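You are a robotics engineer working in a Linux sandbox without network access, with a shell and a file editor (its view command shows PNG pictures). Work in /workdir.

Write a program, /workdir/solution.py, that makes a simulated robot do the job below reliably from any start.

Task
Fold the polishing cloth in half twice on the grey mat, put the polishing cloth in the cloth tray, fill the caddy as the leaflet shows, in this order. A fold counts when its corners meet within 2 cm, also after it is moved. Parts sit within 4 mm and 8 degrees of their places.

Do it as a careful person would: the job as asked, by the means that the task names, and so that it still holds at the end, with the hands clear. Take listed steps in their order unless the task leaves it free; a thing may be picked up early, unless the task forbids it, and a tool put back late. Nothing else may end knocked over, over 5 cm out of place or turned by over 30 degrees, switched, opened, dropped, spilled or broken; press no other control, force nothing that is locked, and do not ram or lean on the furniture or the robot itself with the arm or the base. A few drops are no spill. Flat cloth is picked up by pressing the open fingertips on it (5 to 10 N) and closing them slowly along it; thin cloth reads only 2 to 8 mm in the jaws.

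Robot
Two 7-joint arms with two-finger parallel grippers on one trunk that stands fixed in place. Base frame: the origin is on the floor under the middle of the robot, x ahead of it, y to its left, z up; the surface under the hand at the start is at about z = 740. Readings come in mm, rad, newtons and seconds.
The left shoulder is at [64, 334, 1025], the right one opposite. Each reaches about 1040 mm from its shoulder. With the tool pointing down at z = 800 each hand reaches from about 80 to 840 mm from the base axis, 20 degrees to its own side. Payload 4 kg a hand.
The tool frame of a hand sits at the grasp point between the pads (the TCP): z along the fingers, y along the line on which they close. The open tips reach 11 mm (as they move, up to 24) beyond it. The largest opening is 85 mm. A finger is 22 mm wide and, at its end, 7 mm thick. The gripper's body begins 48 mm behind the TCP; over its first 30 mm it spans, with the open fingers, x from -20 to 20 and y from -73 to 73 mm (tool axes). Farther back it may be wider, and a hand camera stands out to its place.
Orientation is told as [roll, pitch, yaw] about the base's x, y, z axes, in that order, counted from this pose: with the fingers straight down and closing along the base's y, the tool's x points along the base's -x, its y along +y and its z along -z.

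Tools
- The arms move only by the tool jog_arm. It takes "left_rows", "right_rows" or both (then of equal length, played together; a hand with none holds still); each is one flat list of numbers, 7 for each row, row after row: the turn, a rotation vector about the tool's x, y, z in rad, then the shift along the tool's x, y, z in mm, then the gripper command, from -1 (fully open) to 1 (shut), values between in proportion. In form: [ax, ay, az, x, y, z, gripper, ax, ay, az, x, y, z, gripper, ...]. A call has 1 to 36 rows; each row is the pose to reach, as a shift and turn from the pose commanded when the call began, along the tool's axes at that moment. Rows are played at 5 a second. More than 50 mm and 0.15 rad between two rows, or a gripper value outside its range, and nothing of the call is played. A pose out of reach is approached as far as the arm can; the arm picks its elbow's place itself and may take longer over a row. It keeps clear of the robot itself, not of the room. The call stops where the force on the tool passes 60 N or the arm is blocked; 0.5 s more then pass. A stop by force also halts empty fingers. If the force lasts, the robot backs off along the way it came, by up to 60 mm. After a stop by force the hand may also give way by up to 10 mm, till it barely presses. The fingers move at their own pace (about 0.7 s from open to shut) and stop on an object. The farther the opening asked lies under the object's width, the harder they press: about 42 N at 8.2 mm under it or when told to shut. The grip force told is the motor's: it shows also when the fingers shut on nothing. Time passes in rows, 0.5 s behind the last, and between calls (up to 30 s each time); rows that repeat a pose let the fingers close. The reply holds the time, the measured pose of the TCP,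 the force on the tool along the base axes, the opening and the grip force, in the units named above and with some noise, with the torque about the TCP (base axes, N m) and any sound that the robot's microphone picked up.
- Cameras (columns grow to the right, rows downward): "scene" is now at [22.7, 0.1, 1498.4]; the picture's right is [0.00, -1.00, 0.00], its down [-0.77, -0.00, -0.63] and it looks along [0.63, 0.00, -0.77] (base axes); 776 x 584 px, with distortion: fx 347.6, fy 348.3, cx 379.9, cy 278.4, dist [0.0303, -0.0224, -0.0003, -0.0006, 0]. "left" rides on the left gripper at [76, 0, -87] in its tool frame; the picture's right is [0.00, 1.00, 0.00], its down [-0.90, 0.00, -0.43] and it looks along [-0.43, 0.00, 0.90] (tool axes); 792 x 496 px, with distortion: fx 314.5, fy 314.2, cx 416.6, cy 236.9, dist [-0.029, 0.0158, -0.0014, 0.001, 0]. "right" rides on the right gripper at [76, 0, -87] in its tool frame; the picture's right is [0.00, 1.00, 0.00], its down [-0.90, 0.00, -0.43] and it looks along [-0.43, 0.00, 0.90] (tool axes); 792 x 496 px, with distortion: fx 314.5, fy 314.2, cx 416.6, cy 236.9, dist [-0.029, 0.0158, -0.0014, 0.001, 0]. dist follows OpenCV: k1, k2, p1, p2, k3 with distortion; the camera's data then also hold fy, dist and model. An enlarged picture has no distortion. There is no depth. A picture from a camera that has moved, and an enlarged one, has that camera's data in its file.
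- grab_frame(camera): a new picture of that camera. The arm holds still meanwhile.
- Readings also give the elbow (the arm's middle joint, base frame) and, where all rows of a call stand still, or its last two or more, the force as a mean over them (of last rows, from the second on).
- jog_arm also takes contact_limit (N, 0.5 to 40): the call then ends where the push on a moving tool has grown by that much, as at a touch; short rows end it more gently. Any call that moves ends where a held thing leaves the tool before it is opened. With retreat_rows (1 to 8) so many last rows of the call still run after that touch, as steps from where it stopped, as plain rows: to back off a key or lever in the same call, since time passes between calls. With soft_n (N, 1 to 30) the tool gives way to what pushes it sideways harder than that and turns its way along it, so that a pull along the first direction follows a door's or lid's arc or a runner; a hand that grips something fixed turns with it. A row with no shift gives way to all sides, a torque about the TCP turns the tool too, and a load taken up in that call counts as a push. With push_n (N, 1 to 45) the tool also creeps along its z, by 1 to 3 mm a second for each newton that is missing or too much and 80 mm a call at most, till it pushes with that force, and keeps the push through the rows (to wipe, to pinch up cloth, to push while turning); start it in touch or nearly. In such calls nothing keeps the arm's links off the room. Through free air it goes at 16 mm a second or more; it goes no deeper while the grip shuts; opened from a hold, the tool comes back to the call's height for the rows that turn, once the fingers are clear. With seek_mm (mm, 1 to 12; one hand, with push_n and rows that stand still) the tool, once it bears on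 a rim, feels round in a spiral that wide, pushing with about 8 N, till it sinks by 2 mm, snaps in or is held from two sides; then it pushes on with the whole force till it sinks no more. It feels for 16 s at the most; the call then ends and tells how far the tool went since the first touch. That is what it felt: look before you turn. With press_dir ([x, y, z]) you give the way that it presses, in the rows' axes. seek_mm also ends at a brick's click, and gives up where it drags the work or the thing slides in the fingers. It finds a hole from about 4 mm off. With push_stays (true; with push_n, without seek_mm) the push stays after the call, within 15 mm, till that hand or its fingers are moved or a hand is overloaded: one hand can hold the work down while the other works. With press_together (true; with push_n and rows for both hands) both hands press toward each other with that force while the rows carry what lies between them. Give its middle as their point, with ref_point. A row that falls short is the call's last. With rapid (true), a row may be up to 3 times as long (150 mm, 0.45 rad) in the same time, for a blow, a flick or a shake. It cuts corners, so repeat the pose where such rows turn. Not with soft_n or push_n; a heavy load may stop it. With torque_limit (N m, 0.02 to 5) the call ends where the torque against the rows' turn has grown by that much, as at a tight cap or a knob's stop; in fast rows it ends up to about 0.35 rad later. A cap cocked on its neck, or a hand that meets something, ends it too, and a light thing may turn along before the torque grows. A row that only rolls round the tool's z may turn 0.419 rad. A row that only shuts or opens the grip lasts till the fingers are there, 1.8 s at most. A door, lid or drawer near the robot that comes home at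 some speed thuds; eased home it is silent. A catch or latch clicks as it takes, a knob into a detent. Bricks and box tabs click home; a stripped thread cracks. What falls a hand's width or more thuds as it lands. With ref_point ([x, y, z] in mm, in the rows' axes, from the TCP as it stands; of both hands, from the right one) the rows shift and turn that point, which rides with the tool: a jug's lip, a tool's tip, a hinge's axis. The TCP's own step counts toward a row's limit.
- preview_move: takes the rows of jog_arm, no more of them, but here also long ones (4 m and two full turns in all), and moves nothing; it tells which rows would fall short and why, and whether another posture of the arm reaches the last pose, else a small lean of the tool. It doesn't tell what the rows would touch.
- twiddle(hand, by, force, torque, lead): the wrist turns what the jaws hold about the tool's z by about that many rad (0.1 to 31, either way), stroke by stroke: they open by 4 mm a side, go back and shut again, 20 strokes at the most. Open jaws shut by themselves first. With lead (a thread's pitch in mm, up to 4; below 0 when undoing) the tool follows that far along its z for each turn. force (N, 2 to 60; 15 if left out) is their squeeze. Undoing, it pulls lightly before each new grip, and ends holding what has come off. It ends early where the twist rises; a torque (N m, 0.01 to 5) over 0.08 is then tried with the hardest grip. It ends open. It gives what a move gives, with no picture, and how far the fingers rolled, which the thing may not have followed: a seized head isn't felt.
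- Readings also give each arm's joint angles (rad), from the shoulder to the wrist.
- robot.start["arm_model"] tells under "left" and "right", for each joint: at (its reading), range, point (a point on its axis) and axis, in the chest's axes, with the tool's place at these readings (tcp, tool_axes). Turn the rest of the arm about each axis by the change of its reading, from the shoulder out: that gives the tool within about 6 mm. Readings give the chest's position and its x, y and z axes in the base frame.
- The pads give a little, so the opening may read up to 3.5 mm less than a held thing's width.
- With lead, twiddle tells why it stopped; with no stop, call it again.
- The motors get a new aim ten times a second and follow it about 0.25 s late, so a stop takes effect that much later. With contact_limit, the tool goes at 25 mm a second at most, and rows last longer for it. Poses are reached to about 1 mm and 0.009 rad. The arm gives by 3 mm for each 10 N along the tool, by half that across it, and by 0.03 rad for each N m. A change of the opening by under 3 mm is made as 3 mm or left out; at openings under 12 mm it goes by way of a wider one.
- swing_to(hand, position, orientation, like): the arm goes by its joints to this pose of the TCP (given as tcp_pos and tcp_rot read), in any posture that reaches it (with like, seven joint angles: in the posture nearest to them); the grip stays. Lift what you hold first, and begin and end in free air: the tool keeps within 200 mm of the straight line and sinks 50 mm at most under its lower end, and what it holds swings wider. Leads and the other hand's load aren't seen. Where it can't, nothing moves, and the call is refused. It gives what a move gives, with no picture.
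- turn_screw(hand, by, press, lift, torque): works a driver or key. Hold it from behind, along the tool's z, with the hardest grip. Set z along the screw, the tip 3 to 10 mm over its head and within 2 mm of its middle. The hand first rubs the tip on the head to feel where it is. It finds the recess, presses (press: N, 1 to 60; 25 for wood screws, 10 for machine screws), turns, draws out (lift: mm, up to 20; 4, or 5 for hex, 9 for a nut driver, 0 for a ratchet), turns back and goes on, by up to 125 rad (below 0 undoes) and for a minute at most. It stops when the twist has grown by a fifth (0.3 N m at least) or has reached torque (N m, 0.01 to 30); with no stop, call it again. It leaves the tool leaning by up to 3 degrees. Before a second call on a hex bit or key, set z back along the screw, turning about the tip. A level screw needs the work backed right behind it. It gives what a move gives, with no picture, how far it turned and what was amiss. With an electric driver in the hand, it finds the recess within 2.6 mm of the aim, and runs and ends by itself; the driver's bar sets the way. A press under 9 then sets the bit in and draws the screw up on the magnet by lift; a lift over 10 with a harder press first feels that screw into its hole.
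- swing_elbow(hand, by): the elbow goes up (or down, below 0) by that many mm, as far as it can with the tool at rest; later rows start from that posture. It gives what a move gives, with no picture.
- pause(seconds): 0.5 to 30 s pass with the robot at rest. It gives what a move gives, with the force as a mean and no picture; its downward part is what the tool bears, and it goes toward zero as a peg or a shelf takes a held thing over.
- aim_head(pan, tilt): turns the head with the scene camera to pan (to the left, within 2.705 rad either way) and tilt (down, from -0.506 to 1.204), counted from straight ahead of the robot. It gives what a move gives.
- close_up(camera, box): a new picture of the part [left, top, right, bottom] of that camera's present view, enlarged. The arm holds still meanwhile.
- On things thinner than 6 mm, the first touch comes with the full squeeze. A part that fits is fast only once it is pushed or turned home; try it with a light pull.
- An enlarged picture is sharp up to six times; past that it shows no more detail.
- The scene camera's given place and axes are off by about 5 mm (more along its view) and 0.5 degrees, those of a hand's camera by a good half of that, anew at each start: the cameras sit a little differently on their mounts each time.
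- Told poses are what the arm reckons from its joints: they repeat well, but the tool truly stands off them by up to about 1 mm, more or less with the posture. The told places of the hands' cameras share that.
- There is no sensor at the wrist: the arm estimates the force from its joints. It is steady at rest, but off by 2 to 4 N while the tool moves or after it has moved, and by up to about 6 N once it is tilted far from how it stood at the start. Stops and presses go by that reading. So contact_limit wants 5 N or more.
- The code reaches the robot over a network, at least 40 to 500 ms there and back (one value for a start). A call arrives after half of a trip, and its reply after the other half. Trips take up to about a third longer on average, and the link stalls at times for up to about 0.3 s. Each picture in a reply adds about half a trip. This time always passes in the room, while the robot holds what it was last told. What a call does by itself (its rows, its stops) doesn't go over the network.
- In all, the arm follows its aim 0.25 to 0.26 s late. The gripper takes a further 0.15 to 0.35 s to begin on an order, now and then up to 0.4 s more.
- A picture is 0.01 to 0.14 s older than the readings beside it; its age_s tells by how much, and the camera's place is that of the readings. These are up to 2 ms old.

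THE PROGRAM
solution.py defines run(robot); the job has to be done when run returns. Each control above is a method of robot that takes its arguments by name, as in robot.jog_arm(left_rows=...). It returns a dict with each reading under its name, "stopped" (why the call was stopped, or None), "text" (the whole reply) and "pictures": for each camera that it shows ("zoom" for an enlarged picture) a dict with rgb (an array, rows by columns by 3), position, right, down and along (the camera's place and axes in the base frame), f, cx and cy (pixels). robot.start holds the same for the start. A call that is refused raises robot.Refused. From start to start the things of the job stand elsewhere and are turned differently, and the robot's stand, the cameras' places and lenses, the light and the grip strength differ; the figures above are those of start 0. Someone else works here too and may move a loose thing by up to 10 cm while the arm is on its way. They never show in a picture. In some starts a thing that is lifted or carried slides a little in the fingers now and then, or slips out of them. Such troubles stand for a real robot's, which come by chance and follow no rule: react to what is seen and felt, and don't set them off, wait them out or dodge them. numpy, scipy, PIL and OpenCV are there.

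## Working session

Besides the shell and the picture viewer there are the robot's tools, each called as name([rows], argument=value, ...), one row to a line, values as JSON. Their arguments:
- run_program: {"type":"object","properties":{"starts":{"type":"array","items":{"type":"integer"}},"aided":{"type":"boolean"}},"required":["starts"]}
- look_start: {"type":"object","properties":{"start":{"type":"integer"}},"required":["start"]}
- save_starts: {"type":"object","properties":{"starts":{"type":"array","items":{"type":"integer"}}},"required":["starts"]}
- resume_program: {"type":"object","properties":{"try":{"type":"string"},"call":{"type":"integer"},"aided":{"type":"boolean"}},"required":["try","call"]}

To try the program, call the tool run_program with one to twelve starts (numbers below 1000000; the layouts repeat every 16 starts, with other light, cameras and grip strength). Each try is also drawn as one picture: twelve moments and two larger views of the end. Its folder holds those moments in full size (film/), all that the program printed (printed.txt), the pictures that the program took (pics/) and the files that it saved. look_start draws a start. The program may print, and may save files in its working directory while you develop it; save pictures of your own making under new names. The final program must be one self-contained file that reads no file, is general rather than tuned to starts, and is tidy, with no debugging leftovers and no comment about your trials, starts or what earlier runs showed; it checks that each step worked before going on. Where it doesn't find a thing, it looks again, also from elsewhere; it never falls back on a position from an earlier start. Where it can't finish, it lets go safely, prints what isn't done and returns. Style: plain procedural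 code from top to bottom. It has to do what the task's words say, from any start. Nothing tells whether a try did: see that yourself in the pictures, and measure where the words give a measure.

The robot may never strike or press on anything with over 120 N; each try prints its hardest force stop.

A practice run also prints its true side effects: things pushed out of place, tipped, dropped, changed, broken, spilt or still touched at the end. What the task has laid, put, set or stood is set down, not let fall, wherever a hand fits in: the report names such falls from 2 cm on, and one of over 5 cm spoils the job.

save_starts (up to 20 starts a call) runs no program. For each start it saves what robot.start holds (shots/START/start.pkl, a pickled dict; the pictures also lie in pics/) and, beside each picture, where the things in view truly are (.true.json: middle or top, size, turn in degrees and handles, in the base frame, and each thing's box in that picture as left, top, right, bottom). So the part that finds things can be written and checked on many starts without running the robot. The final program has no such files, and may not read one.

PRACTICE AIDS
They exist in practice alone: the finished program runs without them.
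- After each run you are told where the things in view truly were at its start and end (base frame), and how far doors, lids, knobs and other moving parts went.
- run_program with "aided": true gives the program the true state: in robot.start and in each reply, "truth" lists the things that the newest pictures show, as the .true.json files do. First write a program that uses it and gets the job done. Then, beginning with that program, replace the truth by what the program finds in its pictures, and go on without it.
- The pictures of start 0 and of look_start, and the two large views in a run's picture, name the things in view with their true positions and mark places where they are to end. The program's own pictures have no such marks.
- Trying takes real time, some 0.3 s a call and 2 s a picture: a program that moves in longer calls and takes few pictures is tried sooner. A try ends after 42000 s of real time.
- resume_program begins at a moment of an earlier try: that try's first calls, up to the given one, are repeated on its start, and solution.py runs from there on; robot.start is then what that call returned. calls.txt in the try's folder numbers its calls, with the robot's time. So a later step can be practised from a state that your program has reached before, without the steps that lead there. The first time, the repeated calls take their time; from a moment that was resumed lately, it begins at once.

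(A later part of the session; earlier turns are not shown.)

```bash
cd /workdir; ls; ls src dev; wc -l src/*.py; cat src/a_core.py src/c_camera.py
```

```text
__pycache__
dev
pics
runs
shots
solution.py
src
start0
view
dev:
build.sh
cam.py
crop.py
dl.py
e1.py
e2.py
e3.py
e4.py
e5.py
e6.py
e7.py
e8.py
ed.py
g1.py
g2.py
kin.py
logs.py
maps.py
montage.py
rows.py
showlog.py
truth.py
v1.py
x.sh
xbase.py
xh.py

src:
a_core.py
c_camera.py
d_things.py
e_paths.py
f_parts.py
x_run.py
z_dev.py
  202 src/a_core.py
  112 src/c_camera.py
  180 src/d_things.py
  122 src/e_paths.py
  256 src/f_parts.py
   84 src/x_run.py
   47 src/z_dev.py
 1003 total
"""Fold the polishing cloth twice, lay it in the tray, then fill the cleaning caddy.

Lengths are in mm, angles in rad, places in the robot's base frame.
"""
import cv2
import numpy as np
from scipy.fft import irfft2, rfft2
from scipy.optimize import least_squares, minimize
from scipy.spatial.distance import cdist
from scipy.spatial.transform import Rotation

HANDS = ("left", "right")
SIDE = {"left": 1, "right": -1}
OTHER = {"left": "right", "right": "left"}
X, Y, Z = np.eye(3)
TOOL_DOWN = np.diag([-1.0, 1.0, -1.0])
TABLE = 740.0
OPEN = 85.0

SHOULDER = {"left": np.array([60.0, 332.0, 1025.0]), "right": np.array([60.0, -332.0, 1025.0])}
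UPPER_ARM, FOREARM, WRIST_TO_TCP = 421.0, 314.5, 309.5
JOINT_SIGN = {"left": np.array([-1, 1, 1, 1, 1, 1, 1]), "right": np.array([1, 1, -1, 1, -1, 1, -1])}
JOINT_LIMIT = np.array([3.054, 2.199, 3.054, 2.53, 3.054, 2.042, 3.054])

MAT = (690, 910)
TRAY = (230, 22)
LEAFLET = 420
CADDY = (204, 58, 28)
COLOURS = {"teal": (187, 19, 0.17), "red": (9, 16, 0.55), "green": (135, 32, 0.2), "yellow": (48, 14, 0.38), "blue": (209, 13, 0.33)}
# In the leaflet's order. Shapes are rings (height, radius) from the foot up; a hole is (place along the caddy, diameter).
PARTS = {
    "cleaner bottle": {
        "colour": "teal", "width": 34, "squeeze": 28, "middle": 44, "grip": 72, "slope": 0, "label": True,
        "hole": (76, 35.6),
        "shape": [("colour", [(0, 17), (28, 17)]), ("unsure", [(28, 17), (68, 17)]), ("colour", [(68, 17), (76, 17), (82, 11)]),
                  ("white", [(82, 9.5), (97, 9.5), (112, 6.5)])]},
    "dust blower": {
        "colour": "red", "width": 50, "squeeze": 40, "middle": 57, "grip": 59, "slope": 0.2, "label": False,
        "hole": (18, 29.6),
        "shape": [("black", [(0, 14), (26, 14)]),
                  ("colour", [(26, 14), (33, 20), (44, 24), (57, 25), (70, 24.5), (81, 21), (89, 13)]),
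                  ("black", [(89, 9), (98, 4)]), ("black", [(98, 4), (128, 2)])]},
    "swab tube": {
        "colour": "green", "width": 24, "squeeze": 19, "middle": 42, "grip": 72, "slope": 0, "label": True,
        "hole": (-38, 24.6),
        "shape": [("colour", [(0, 11.5), (30, 11.5)]), ("white", [(30, 11.5), (61, 11.5)]), ("colour", [(61, 11.5), (68, 11.5)]),
                  ("colour", [(68, 12.5), (83, 12.5)])]},
    "lens brush": {
        "colour": "yellow", "width": 17, "squeeze": 9, "middle": 42, "grip": 64, "slope": 0, "label": False,
        "hole": (-84, 19),
        "shape": [("colour", [(0, 8.6), (84, 8.6)]), ("unsure", [(84, 6), (98, 6)]), ("black", [(98, 6), (115, 7.5), (125, 5)])]},
}
HOLE_DEPTH = 23

state = {}


class Failed(Exception):
    """A step did not work out."""


def need(condition, trouble):
    if not condition:
        raise Failed(trouble)


# ---------------------------------------------------------------- geometry

def vec(*values):
    return np.array(values, float)


def norm(v):
    return float(np.linalg.norm(v))


def unit(v):
    return np.asarray(v, float) / (norm(v) + 1e-12)


def level(p, z=0.0):
    return vec(p[0], p[1], z)


def heading(angle):
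    return vec(np.cos(angle), np.sin(angle), 0)


def bearing(v):
    return float(np.arctan2(v[1], v[0]))


def wrap(angle):
    return (angle + np.pi) % (2 * np.pi) - np.pi


def spin(axis, angle):
    return Rotation.from_rotvec(unit(axis) * angle).as_matrix()


def upright(camera_side):
    """The tool straight down, with its camera on the given side."""
    x = unit(level(camera_side))
    return np.column_stack([x, np.cross(-Z, x), -Z])


def pointed(R, toward, angle):
    """The tool tipped so that its fingers point more toward a level direction."""
    return spin(np.cross(-Z, level(toward)), angle) @ R


def tip_length(gap):
    """How far the fingertips reach beyond the TCP at this opening."""
    return 24 - 57.15 + np.sqrt(57.15 ** 2 - (gap / 2 - 6.2) ** 2)


def tips_at(p, R, gap=0.0):
    """The waypoint that has the middle of the fingertips at p."""
    return p - tip_length(gap) * R[:, 2], R, gap


# ---------------------------------------------------------------- arms

def pose(hand):
    now = state["now"]
    R = Rotation.from_euler("xyz", now[hand + "_tcp_rot"]).as_matrix() @ TOOL_DOWN
    return np.array(now[hand + "_tcp_pos"], float), R


def tips(hand):
    p, R = pose(hand)
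    return p + tip_length(state["gap"][hand]) * R[:, 2]


def width(hand):
    return state["now"][hand + "_gripper_width"]


def joints(hand):
    return np.array(state["now"][hand + "_joint angles"])


def move(ways, step=40.0, hold=0, **options):
    """Play each hand's waypoints (place, rotation, opening; None keeps it) in straight lines.

    Returns whether the hands got there.
    """
    ways = {hand: way if isinstance(way, list) else [way] for hand, way in ways.items()}
    last = {hand: (*state["aim"][hand], state["gap"][hand]) for hand in ways}
    rows = {hand: [] for hand in ways}
    for goals in zip(*ways.values()):
        count, legs = 1, {}
        for hand, goal in zip(ways, goals):
            goal = (*goal, None, None)
            p, R, gap = (old if new is None else new for old, new in zip(last[hand], goal))
            turn = Rotation.from_matrix(last[hand][1].T @ R).as_rotvec()
            count = max(count, int(np.ceil(max(norm(p - last[hand][0]) / step, norm(turn) / 0.145))))
            legs[hand] = (*last[hand][:2], p - last[hand][0], turn, gap)
            last[hand] = (p, R, gap)
        for hand, (p, R, shift, turn, gap) in legs.items():
            rows[hand] += [(p + shift * k, R @ Rotation.from_rotvec(turn * k).as_matrix(), gap)
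                           for k in np.arange(1, count + 1) / count]
    rows = {hand: played + played[-1:] * hold for hand, played in rows.items()}
    for first in range(0, len(next(iter(rows.values()))), 36):
        lists = {}
        for hand in ways:
            p0, R0 = state["aim"][hand]
            lists[hand + "_rows"] = [
                float(number) for p, R, gap in rows[hand][first:first + 36]
                for number in (*Rotation.from_matrix(R0.T @ R).as_rotvec(), *R0.T @ (p - p0), 1 - 2 * gap / OPEN)]
        state["now"] = now = state["robot"].jog_arm(**lists, **options)
        arrived = not now["stopped"] and "out of reach" not in now["text"]
        for hand in ways:
            p, R, state["gap"][hand] = rows[hand][first:first + 36][-1]
            state["aim"][hand] = (p, R) if arrived and "push_n" not in options else pose(hand)
        if not arrived:
            return False
    return True


def swing(hand, p, R):
    """Go by the joints to a pose in free air, ending with the elbow up."""
    rot = Rotation.from_matrix(R @ TOOL_DOWN).as_euler("xyz")
    state["now"] = now = state["robot"].swing_to(hand=hand, position=[float(v) for v in p], orientation=list(map(float, rot)),
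                                                 like=[float(v) for v in posture(hand, p, R)[0]])
    state["aim"][hand] = pose(hand)
    need(not now["stopped"], f"the {hand} arm was stopped on its way")


def posture(hand, p, R):
    """Joint angles, elbow place and room to the arm's limits (rad) at a pose, with the elbow up."""
    wrist, shoulder = p - WRIST_TO_TCP * R[:, 2], SHOULDER[hand]
    span, line = norm(wrist - shoulder), unit(wrist - shoulder)
    hinge = unit(np.cross(Z, line))
    along = min((UPPER_ARM ** 2 - FOREARM ** 2 + span ** 2) / (2 * span), UPPER_ARM)
    upper = along * line + np.sqrt(UPPER_ARM ** 2 - along ** 2) * np.cross(line, hinge)
    fore = unit(wrist - shoulder - upper)
    M = np.array([np.cross(hinge, fore), hinge, fore]) @ R @ np.diag([-1.0, -1.0, 1.0])
    angles = vec(bearing(line), np.arctan2(upper @ unit(level(line)), upper[2]), 0, np.arccos(np.clip(fore @ unit(upper), -1, 1)),
                 np.arctan2(M[1, 2], M[0, 2]), np.arccos(np.clip(M[2, 2], -1, 1)), np.arctan2(M[2, 1], -M[2, 0]))
    room = min(*(JOINT_LIMIT - np.abs(angles)), angles[3] - 0.1, angles[5] - 0.2)
    return angles * JOINT_SIGN[hand], shoulder + upper, room


# ---------------------------------------------------------------- cameras

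def view_of(picture):
    return {"place": np.array(picture["position"], float), "f": picture["f"], "rgb": picture["rgb"],
            "axes": np.array([picture["right"], picture["down"], picture["along"]], float),
            "centre": vec(picture["cx"], picture["cy"])}


def project(view, points):
    d = (points - view["place"]) @ view["axes"].T
    return view["centre"] + view["f"] * d[..., :2] / np.maximum(d[..., 2:], 10)


def unproject(view, pixels, z):
    """Where the rays through these pixels meet the level z."""
    d = (np.asarray(pixels, float) - view["centre"]) / view["f"]
    rays = d @ view["axes"][:2] + view["axes"][2]
    return view["place"] + rays * (z - view["place"][2]) / np.minimum(rays[..., 2:], -1e-3)


def sample(view, image, points):
    pixels = project(view, points).astype(np.float32)
    return cv2.remap(image, pixels[..., 0], pixels[..., 1], cv2.INTER_LINEAR, borderMode=cv2.BORDER_REPLICATE)


def grid(xs, ys, z):
    return np.stack(np.broadcast_arrays(xs[:, None], ys[None, :], z), axis=-1)


def corrected(view, fix):
    """The view with its camera shifted and turned (in its own axes) to where it truly sits."""
    return dict(view, place=view["place"] + fix[:3] @ view["axes"],
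                axes=Rotation.from_rotvec(fix[3:]).as_matrix() @ view["axes"])


def look(camera, centre, radius):
    """An enlarged picture of the ball round centre, with its colours balanced on what is grey."""
    whole = state["cameras"][camera]
    if camera != "scene":
        p, R = pose(camera)
        whole = dict(whole, place=p + R @ whole["place"], axes=whole["axes"] @ R.T)
    size = vec(*whole["rgb"].shape[1::-1])
    reach = radius * whole["f"] / max((centre - whole["place"]) @ whole["axes"][2], 1)
    half = size / 2 * np.clip(2 * reach / size[1], 1 / 6, 1)
    middle = np.clip(project(whole, centre), half, size - half)
    box = [int(v) for v in (*(middle - half), *(middle + half))]
    picture = state["robot"].close_up(camera=camera, box=box)["pictures"]["zoom"]
    return develop(corrected(view_of(picture), state["fix"][camera]))


def develop(view):
    rgb = cv2.GaussianBlur(view["rgb"].astype(np.float32) + 4, (0, 0), 0.8)
    few = rgb[::6, ::6].reshape(-1, 3)
    grey = few[(few.min(axis=1) > 0.72 * few.max(axis=1)) & (few.min(axis=1) > 70)]
    rgb /= np.median(grey, axis=0) if len(grey) > 50 else 150
    hue, saturation, value = cv2.split(cv2.cvtColor(rgb, cv2.COLOR_RGB2HSV))
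    return dict(view, hue=hue, saturation=saturation, value=value, tone=np.log(rgb.min(axis=2)))


def evidence(view, colour):
    """For each pixel, from -1 to 1, whether it has that colour; 0 where it is too dark to tell."""
    hue, spread, saturation = COLOURS[colour]
    near = (spread - np.abs((view["hue"] - hue + 180) % 360 - 180)) / 5
    sure = np.clip((view["value"] - 0.25) / 0.15, 0, 1)
    return np.clip(np.minimum(near, (view["saturation"] - saturation) / 0.1), -1, 1) * sure


def blobs(mask, bridge=1):
    """The pixels (column, row) of each patch of a mask, the largest first."""
    joined = cv2.dilate(mask.astype(np.uint8), np.ones((bridge, bridge), np.uint8))
    _, labels, stats, _ = cv2.connectedComponentsWithStats(joined)
    found = [np.argwhere((labels == k) & mask)[:, ::-1] for k in 1 + np.argsort(-stats[1:, 4])[:10]]
    return sorted((pixels for pixels in found if len(pixels) > 25), key=len, reverse=True)


def best_fit(score, guess, steps):
    """The numbers near guess that give the highest score, and that score."""
    guess, steps = np.array(guess, float), np.array(steps, float)
    for size in (1.0, -0.3):
        start = np.vstack([np.zeros(len(guess)), size * np.eye(len(guess))])
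        fit = minimize(lambda q: -score(guess + q * steps), start[0], method="Nelder-Mead",
                       options={"initial_simplex": start, "xatol": 0.02, "fatol": 1e9, "maxfev": 250})
        guess = guess + fit.x * steps
    return guess, -fit.fun


def contrast(view, image, points, outward, reach):
    """From -1 to 1, how much darker the picture is just outside these edge points than inside."""
    steps = (reach * 0.45 ** np.arange(4))[:, None, None] * outward
    drop = sample(view, image, points - steps) - sample(view, image, points + steps)
    return float(np.mean(np.tanh(drop / 0.25)))


def calibrate_hand_camera(hand):
    """Find where the camera truly sits from the edges of the open fingers against the mat."""
    p, R = pose(hand)
    state["fix"][hand] = np.zeros(6)
    view = look(hand, p + 4 * R[:, 2], 36)
    edges = [((x, side * OPEN / 2, 11), (0, 0, -1)) for side in (1, -1) for x in np.linspace(-6, 6, 12)]
    edges += [((-11, side * OPEN / 2, z), (1, 0, 0)) for side in (1, -1) for z in np.linspace(-12, 5, 12)]
    points, inward = np.swapaxes(edges, 0, 1) @ R.T
    image, shifts = np.log(view["value"]), [np.zeros(3), 6 * Z, -6 * Z, 4 * Y, -4 * Y]
    for reach in (14, 3):
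        def score(shift):
            return contrast(corrected(view, vec(*shift, 0, 0, 0)), image, p + points, inward, reach) - (norm(shift) / 60) ** 2
        shift, quality = max((best_fit(score, shift, [reach / 5] * 3) for shift in shifts), key=lambda fit: fit[1])
        shifts = [shift]
    note('handcal', hand, shift, quality) #dbg
    state["fix"][hand] = vec(*shift, 0, 0, 0)
    return quality > 0.4
```

```bash
cd /workdir; cat src/d_things.py src/e_paths.py
```

```text
# ---------------------------------------------------------------- finding the things

def axes_along(axis):
    """A rotation whose z lies along axis."""
    x = unit(np.cross(axis, Y if abs(axis[1]) < 0.8 else Z))
    return np.column_stack([x, np.cross(axis, x), axis])


def rings(profile):
    turn = np.linspace(0, 2 * np.pi, 20, endpoint=False)
    return np.vstack([np.column_stack([r * np.cos(turn), r * np.sin(turn), h + 0 * turn]) for h, r in profile])


def rounded(half_x, half_y, radius, z):
    turn = np.concatenate([np.linspace(k, k + 1, 4) for k in range(4)]) * np.pi / 2
    signs = np.repeat([(1, 1), (-1, 1), (-1, -1), (1, -1)], 4, axis=0)
    flat = signs * vec(half_x - radius, half_y - radius) + radius * np.column_stack([np.cos(turn), np.sin(turn)])
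    return np.column_stack([flat, np.full(16, z)])


def matcher(view, colour, pieces, pixels, margin, area=np.inf):
    """A score from 0 to 1 for how well a model, put at a place and turned, covers a patch of its colour.

    The model is a row of convex pieces along its z, each coloured, black, white or of no sure shade.
    """
    low = np.maximum(pixels.min(axis=0) - margin, 0).astype(int)
    high = (pixels.max(axis=0) + margin).astype(int)
    window = np.s_[low[1]:high[1], low[0]:high[0]]
    own, value = evidence(view, colour)[window], view["value"][window]
    dark = np.clip((0.65 - value) / 0.15, -1, 1) * (own < 0.3)
    white = np.clip((value - 1.1) / 0.15, -1, 1) * (own < 0)
    shades = ("background", "colour", "black", "white", "unsure")
    gains = np.stack([0 * own, own, 0.4 * dark, 0.2 * white, 0.4 * np.maximum(own, 0)]).astype(np.float32)
    shrink = min(1.0, 200 / max(own.shape))
    gains = np.stack([cv2.resize(gain, None, fx=shrink, fy=shrink, interpolation=cv2.INTER_AREA) for gain in gains])
    total = min(np.maximum(gains[1], 0).sum(), area * shrink ** 2) + 1

    def score(place, R):
        canvas = np.zeros(gains.shape[1:], np.uint8)
        facing = (view["place"] - place) @ R[:, 2] > 50
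        for shade, points in pieces if facing else pieces[::-1]:
            outline = (project(view, place + points @ R.T) - low + 0.5) * shrink - 0.5
            hull = cv2.convexHull(np.clip(outline * 16, -3e4, 3e4).astype(np.int32))
            cv2.fillConvexPoly(canvas, hull, shades.index(shade), shift=4)
        return float(np.take_along_axis(gains, canvas[None], 0).sum() / total)
    return score


def part_matcher(view, name, pixels, scale, area=np.inf):
    pieces = [(shade, rings(profile)) for shade, profile in PARTS[name]["shape"]]
    score = matcher(view, PARTS[name]["colour"], pieces, pixels, 45 * scale, area)
    return lambda foot, axis: score(foot, axes_along(axis))


def lying(name, x, y, angle):
    """The foot and axis of a part that lies on its side with its grip at x, y."""
    part = PARTS[name]
    axis = unit(heading(angle) + part["slope"] * Z)
    return vec(x, y, TABLE + part["width"] / 2) - part["middle"] * axis, axis


def on_mat(p, margin=0.0):
    """Whether a place is on the mat and not behind the leaflet."""
    eye, (left, right) = state["cameras"]["scene"]["place"], state["leaflet"]
    hidden = all(np.cross(unit(level(b - a)), p - a)[2] > -max(margin, 0) for a, b in ((left, right), (eye, right), (left, eye)))
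    return not hidden and p[0] > state["front"] + margin and state["wall"] + margin < p[1] < state["wall"] + MAT[1]


def over_caddy(p, margin):
    middle, angle = state["caddy"]
    return np.all(np.abs((level(p) - level(middle)) @ spin(Z, angle))[:2] < vec(*CADDY[:2]) / 2 + margin)


def find_part(view, name):
    """The part's foot and axis, standing or lying, or None if the view doesn't show it."""
    part, best = PARTS[name], (0.35, None)
    middle = unproject(view, np.array(view["rgb"].shape[1::-1]) / 2, TABLE + 40)
    bridge = int(30 * view["f"] / norm(middle - view["place"])) if part["label"] else 3
    for pixels in blobs(evidence(view, part["colour"]) > 0.3, bridge):
        centre = (pixels.min(axis=0) + pixels.max(axis=0)) / 2
        upright_at, flat_at = (unproject(view, centre, TABLE + z) for z in (part["middle"], part["width"] / 2))
        scale = view["f"] / ((upright_at - view["place"]) @ view["axes"][2])
        if not (on_mat(upright_at, -25) and 0.15 < len(pixels) / scale ** 2 / (part["width"] * 2 * part["middle"]) < 1.8):
            continue
        score = part_matcher(view, name, pixels, scale, 1.1 * len(pixels))
        fits = []
        for z in (TABLE, TABLE + CADDY[2]) if over_caddy(upright_at, 35) else (TABLE,):
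            q, quality = best_fit(lambda q: score(level(q, z), Z), unproject(view, centre, z + part["middle"])[:2], (5, 5))
            if z == TABLE or over_caddy(q, 0):
                fits.append((quality + 0.03, (level(q, z), Z)))
        angle = max(np.arange(24) * np.pi / 12, key=lambda angle: score(*lying(name, *flat_at[:2], angle)))
        for flip in (0, np.pi):
            q, quality = best_fit(lambda q: score(*lying(name, *q)), (*flat_at[:2], angle + flip), (4, 4, 0.1))
            fits.append((quality, lying(name, *q)))
        note('part', name, upright_at, *[fit[0] for fit in fits]) #dbg
        best = max([best] + fits, key=lambda fit: fit[0])
    return best[1]


def search(view, points, outward, z, depths, angles):
    """The place, within these depths of the mat, and the turn at which a bright shape's edges show best."""
    xs, ys = state["front"] + np.arange(-100, 700, 4), state["wall"] + np.arange(-100, 1000, 4)
    cells = grid(xs, ys, z)
    slopes = np.gradient(cv2.GaussianBlur(sample(view, view["tone"], cells), (0, 0), 0.7))
    pixels = project(view, cells)
    shown = np.all((pixels > 0) & (pixels < view["rgb"].shape[1::-1]), axis=-1)
    spectra = rfft2(shown * np.array(slopes) / (np.hypot(*slopes) + 0.04))
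    allowed = (cells[..., 0] > state["front"] + depths[0]) & (cells[..., 0] < state["front"] + depths[1])
    guesses = []
    for angle in angles:
        turn, stencil = spin(Z, angle).T, np.zeros((2, len(xs), len(ys)), np.float32)
        rows, columns, _ = np.round(points @ turn / 4).astype(int).T
        stencil[:, rows, columns] = -(outward @ turn).T[:2]
        response = allowed * irfft2(np.sum(spectra * rfft2(stencil).conj(), axis=0), stencil.shape[1:])
        guesses.append((response.max(), cells.reshape(-1, 3)[response.argmax()], angle))
    return max(guesses, key=lambda guess: guess[0])[1:]


def caddy_edges():
    """Points on the edges of the caddy's top, and the ways off the top from them."""
    edges = [(vec(x, s * CADDY[1] / 2, 0), s * Y) for s in (1, -1) for x in np.linspace(-92, 92, 32)]
    edges += [(vec(s * CADDY[0] / 2, y, 0), s * X) for s in (1, -1) for y in np.linspace(-20, 20, 10)]
    for part in PARTS.values():
        centre, diameter = part["hole"]
        edges += [(centre * X + heading(a) * diameter / 2, -heading(a)) for a in np.arange(24) * np.pi / 12]
    return np.swapaxes(edges, 0, 1)


def fit_caddy(view, middle, angle):
    """Match the caddy's edges near a guess. Returns its place and how well they match."""
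    points, outward = caddy_edges()

    def score(q, reach):
        turn = spin(Z, q[2]).T
        return contrast(view, view["tone"], level(q, TABLE + CADDY[2]) + points @ turn, outward @ turn, reach)

    q = (*middle[:2], angle)
    for reach in (7, 2):
        q, quality = best_fit(lambda q: score(q, reach), q, (reach / 3, reach / 3, reach / 200))
    note('caddy', q, quality) #dbg
    return (level(q, TABLE + CADDY[2]), q[2]), quality


def find_caddy(view):
    """The middle of the caddy's top and the bearing of its largest hole, or None."""
    if "caddy" in state:
        place, quality = fit_caddy(view, *state["caddy"])
        if quality > 0.42:
            return place
    place, quality = fit_caddy(view, *search(view, *caddy_edges(), TABLE + CADDY[2], (0, 520), np.arange(90) * np.pi / 45))
    return place if quality > 0.25 and on_mat(place[0]) else None


def find_tray(view):
    """The middle of the blue tray on the mat and its turn, or None."""
    pieces = [("colour", np.vstack([rounded(TRAY[0] / 2, TRAY[0] / 2, 10, z) for z in (0, TRAY[1])]))]
    for pixels in blobs(evidence(view, "blue") > 0.3, 5)[:3]:
        (x, y), sides, _ = cv2.minAreaRect(unproject(view, pixels, TABLE + TRAY[1] / 2)[:, :2].astype(np.float32))
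        if all(0.85 < side / TRAY[0] < 1.25 for side in sides):
            score = matcher(view, "blue", pieces, pixels, 20)
            q, quality = best_fit(lambda q: score(vec(*q[:2], TABLE), spin(Z, q[2])), (x, y, 0), (4, 4, 0.03))
            note('tray', q, quality) #dbg
            return vec(*q[:2], TABLE), q[2]
    return None


def find_bounds(view, tray):
    """Note the table's front edge, the wall on the right and the foot of the leaflet."""
    def edge(places, saturation):
        return places[np.argmax(np.median(np.gradient(saturation, axis=0), axis=1))]

    xs = tray[0] - np.arange(TRAY[0] / 2 + 15, 350)
    state["front"] = front = edge(xs, sample(view, view["saturation"], grid(xs, tray[1] - np.arange(0, 600, 5), TABLE)))
    xs, ys = front + np.r_[10:80:4, 380:650:8], tray[1] + np.arange(0, 250)
    state["wall"] = edge(ys, sample(view, view["saturation"], grid(xs, ys, TABLE)).T) - MAT[1]
    foot = np.linspace(-0.5, 0.5, 90)[:, None] * LEAFLET * Y
    middle, angle = search(view, foot, np.tile(-X, (90, 1)), TABLE, (330, 620), np.arange(-0.4, 0.41, 0.015))
    state["leaflet"] = middle + spin(Z, angle) @ foot[-1], middle + spin(Z, angle) @ foot[0]


# ---------------------------------------------------------------- keeping clear

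def hand_spheres(gap):
    """The hand and wrist as balls (x, y, z, radius) in the tool's frame; the fingertips come first."""
    reach, half = tip_length(gap), gap / 2
    pairs = [(5, half + 3.5, reach - 6, 6), (-5, half + 3.5, reach - 6, 6), (0, half + 5, reach - 22, 12),
             (0, half + 14, reach - 45, 16), (0, 31 + half / 2, -62, 21), (0, 14, -68, 20), (58, 28, -168, 30)]
    single = [(0, 0, -118, 40), (0, 0, -160, 46), (0, 0, -205, 46), (0, 0, -255, 48), (80, 0, -98, 30), (55, 0, -130, 26)]
    return np.array([(x, side * y, z, r) for x, y, z, r in pairs for side in (1, -1)] + single)


def part_spheres(name, foot, axis):
    heights, radii = np.array([ring for _, profile in PARTS[name]["shape"] for ring in profile]).T
    along = np.linspace(8, heights[-1] - 6, 9)
    return np.column_stack([foot + along[:, None] * axis, np.interp(along, heights, radii) + 1])


def caddy_spheres(middle, angle):
    points = np.array([(x, y, -14) for x in np.linspace(-88, 88, 11) for y in (-15, 0, 15)])
    return np.column_stack([middle + points @ spin(Z, angle).T, np.full(len(points), 16)])


def hole(name):
    """The middle of the floor of the part's hole."""
    middle, angle = state["caddy"]
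    return middle + PARTS[name]["hole"][0] * heading(angle) - HOLE_DEPTH * Z


def obstacles(*without):
    """The leaflet, the caddy and the parts as balls."""
    left, right = state["leaflet"]
    back = np.cross(unit(left - right), Z)
    spheres = [[(*(left + (right - left) * k + (17 + 0.5 * z) * back + z * Z), 18)
                for k in np.linspace(0.035, 0.965, 14) for z in range(15, 260, 30)]]
    if "caddy" not in without:
        spheres.append(caddy_spheres(*state["caddy"]))
    spheres += [part_spheres(name, *place) for name, place in state["parts"].items() if name not in without]
    spheres += [part_spheres(name, hole(name), Z) for name in state["seated"] if name not in without]
    return np.vstack(spheres)


def distance(spheres, others):
    return float(np.min(cdist(spheres[:, :3], others[:, :3]) - spheres[:, 3:] - others[:, 3]))


def clearance(hand, p, R, gap, others, load=None):
    """How far the arm and its load keep from the room; far below zero where it can't reach."""
    _, elbow, room = posture(hand, p, R)
    if room < 0.08:
        return -100 + 100 * room
    own = hand_spheres(gap) if load is None else np.vstack([hand_spheres(gap), load])
    own[:, :3] = p + own[:, :3] @ R.T
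    arm = np.column_stack([np.linspace(p - WRIST_TO_TCP * R[:, 2], elbow, 4), np.full(4, 58)])
    above = np.min(own[6:20, 2] - own[6:20, 3]) - TABLE
    own = np.vstack([own, arm])
    return min(distance(own, others), np.min(own[:, 1] - own[:, 3]) - state["wall"], above)


def turn_between(first, second):
    return Rotation.from_matrix(second @ first.T).as_rotvec()


def open_air(hand, p, R, height):
    """A place for the hand, near p, that is high and well away from the wall and the leaflet."""
    wrist_side = max(WRIST_TO_TCP * R[1, 2] - 70, 0)
    spot = vec(min(p[0], state["front"] + 300), max(p[1], state["wall"] + 200 + wrist_side), height)
    shifts = sorted((vec(x, y, 0) for x in range(-400, 401, 25) for y in (0, 50, 100)), key=norm)
    return next((spot + shift for shift in shifts if posture(hand, spot + shift, R)[2] > 0.2), spot)


def go(hand, p, R, gap, others, load):
    """Go to a pose by the lowest way that is clear."""
    p0, R0 = state["aim"][hand]
    turn = turn_between(R0, R)

    def clear(way):
        poses = [(a + (b - a) * k, Rotation.from_rotvec(turn * (s + (t - s) * k)).as_matrix() @ R0)
                 for (a, s), (b, t) in zip([(p0, 0)] + way, way) for k in np.linspace(0, 1, 2 + int(norm(b - a) / 25))]
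        return min(clearance(hand, *at, gap, others, load) for at in poses)

    wanted = min(15, clearance(hand, p0, R0, gap, others, load), clearance(hand, p, R, gap, others, load)) - 2
    ways = [[(level(p0, max(p0[2], z)), 0), (level(p, max(p[2], z)), 1)] for z in (0, max(p0[2], p[2]), 900, 940, 980)]
    for z in (900, 990):
        first, last = open_air(hand, p0, R0, max(p0[2], z)), open_air(hand, p, R, max(p[2], z))
        ways += [[(last, 1)], [(first, 0), (last, 1)], [(level(p0, first[2]), 0), (first, 0), (last, 1), (level(p, last[2]), 1)]]
    best = (-np.inf, None)
    for way in ways:
        best = max(best, (clear(way + [(p, 1)]), way), key=lambda option: option[0])
        if best[0] > wanted:
            break
    note('go', p, best[0], wanted, [w[0] for w in best[1]]) #dbg
    need(best[0] > min(wanted, 0) - 5, f"there is no clear way for the {hand} hand")
    way = [(a, Rotation.from_rotvec(turn * s).as_matrix() @ R0, gap) for a, s in best[1] if min(norm(a - p0), norm(a - p)) > 1]
    need(move({hand: way + [(p, R, gap)]}, step=45 if load is None else 30, hold=1), f"the {hand} hand was stopped on its way")


def travel(hand, p, R, gap, carried=None):
    """Go to a pose round whatever is in the way; large turns are made high up, by the joints."""
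    others, load = obstacles(carried), state["load"] if carried else None
    p0, R0 = state["aim"][hand]
    angles, elbow, _ = posture(hand, p0, R0)
    strayed = norm(state["now"][hand + "_elbow"] - elbow) > 70
    wound = abs(posture(hand, p, R)[0][6] - joints(hand)[6]) > 2.2
    if strayed or wound or norm(turn_between(R0, R)) > 0.75:
        height = 1010 if carried else 970
        if p0[2] < height - 5 or p0[1] < state["wall"] + 160:
            go(hand, open_air(hand, p0, R0, height), R0, state["gap"][hand], others, load)
        try:
            swing(hand, open_air(hand, p, R, max(height, p[2])), R)
        except state["robot"].Refused:
            swing(hand, vec(430, SIDE[hand] * 250, 1030), upright(X))
            swing(hand, open_air(hand, p, R, max(height, p[2])), R)
    go(hand, p, R, gap, others, load)


def park(hand):
    """Take the hand to where it hides nothing of the mat from the head."""
    p = vec(215, -320, 1000) if hand == "right" else vec(300, 420, 1000)
    if norm(state["aim"][hand][0] - p) > 10:
        travel(hand, p, upright(X), state["gap"][hand])
```

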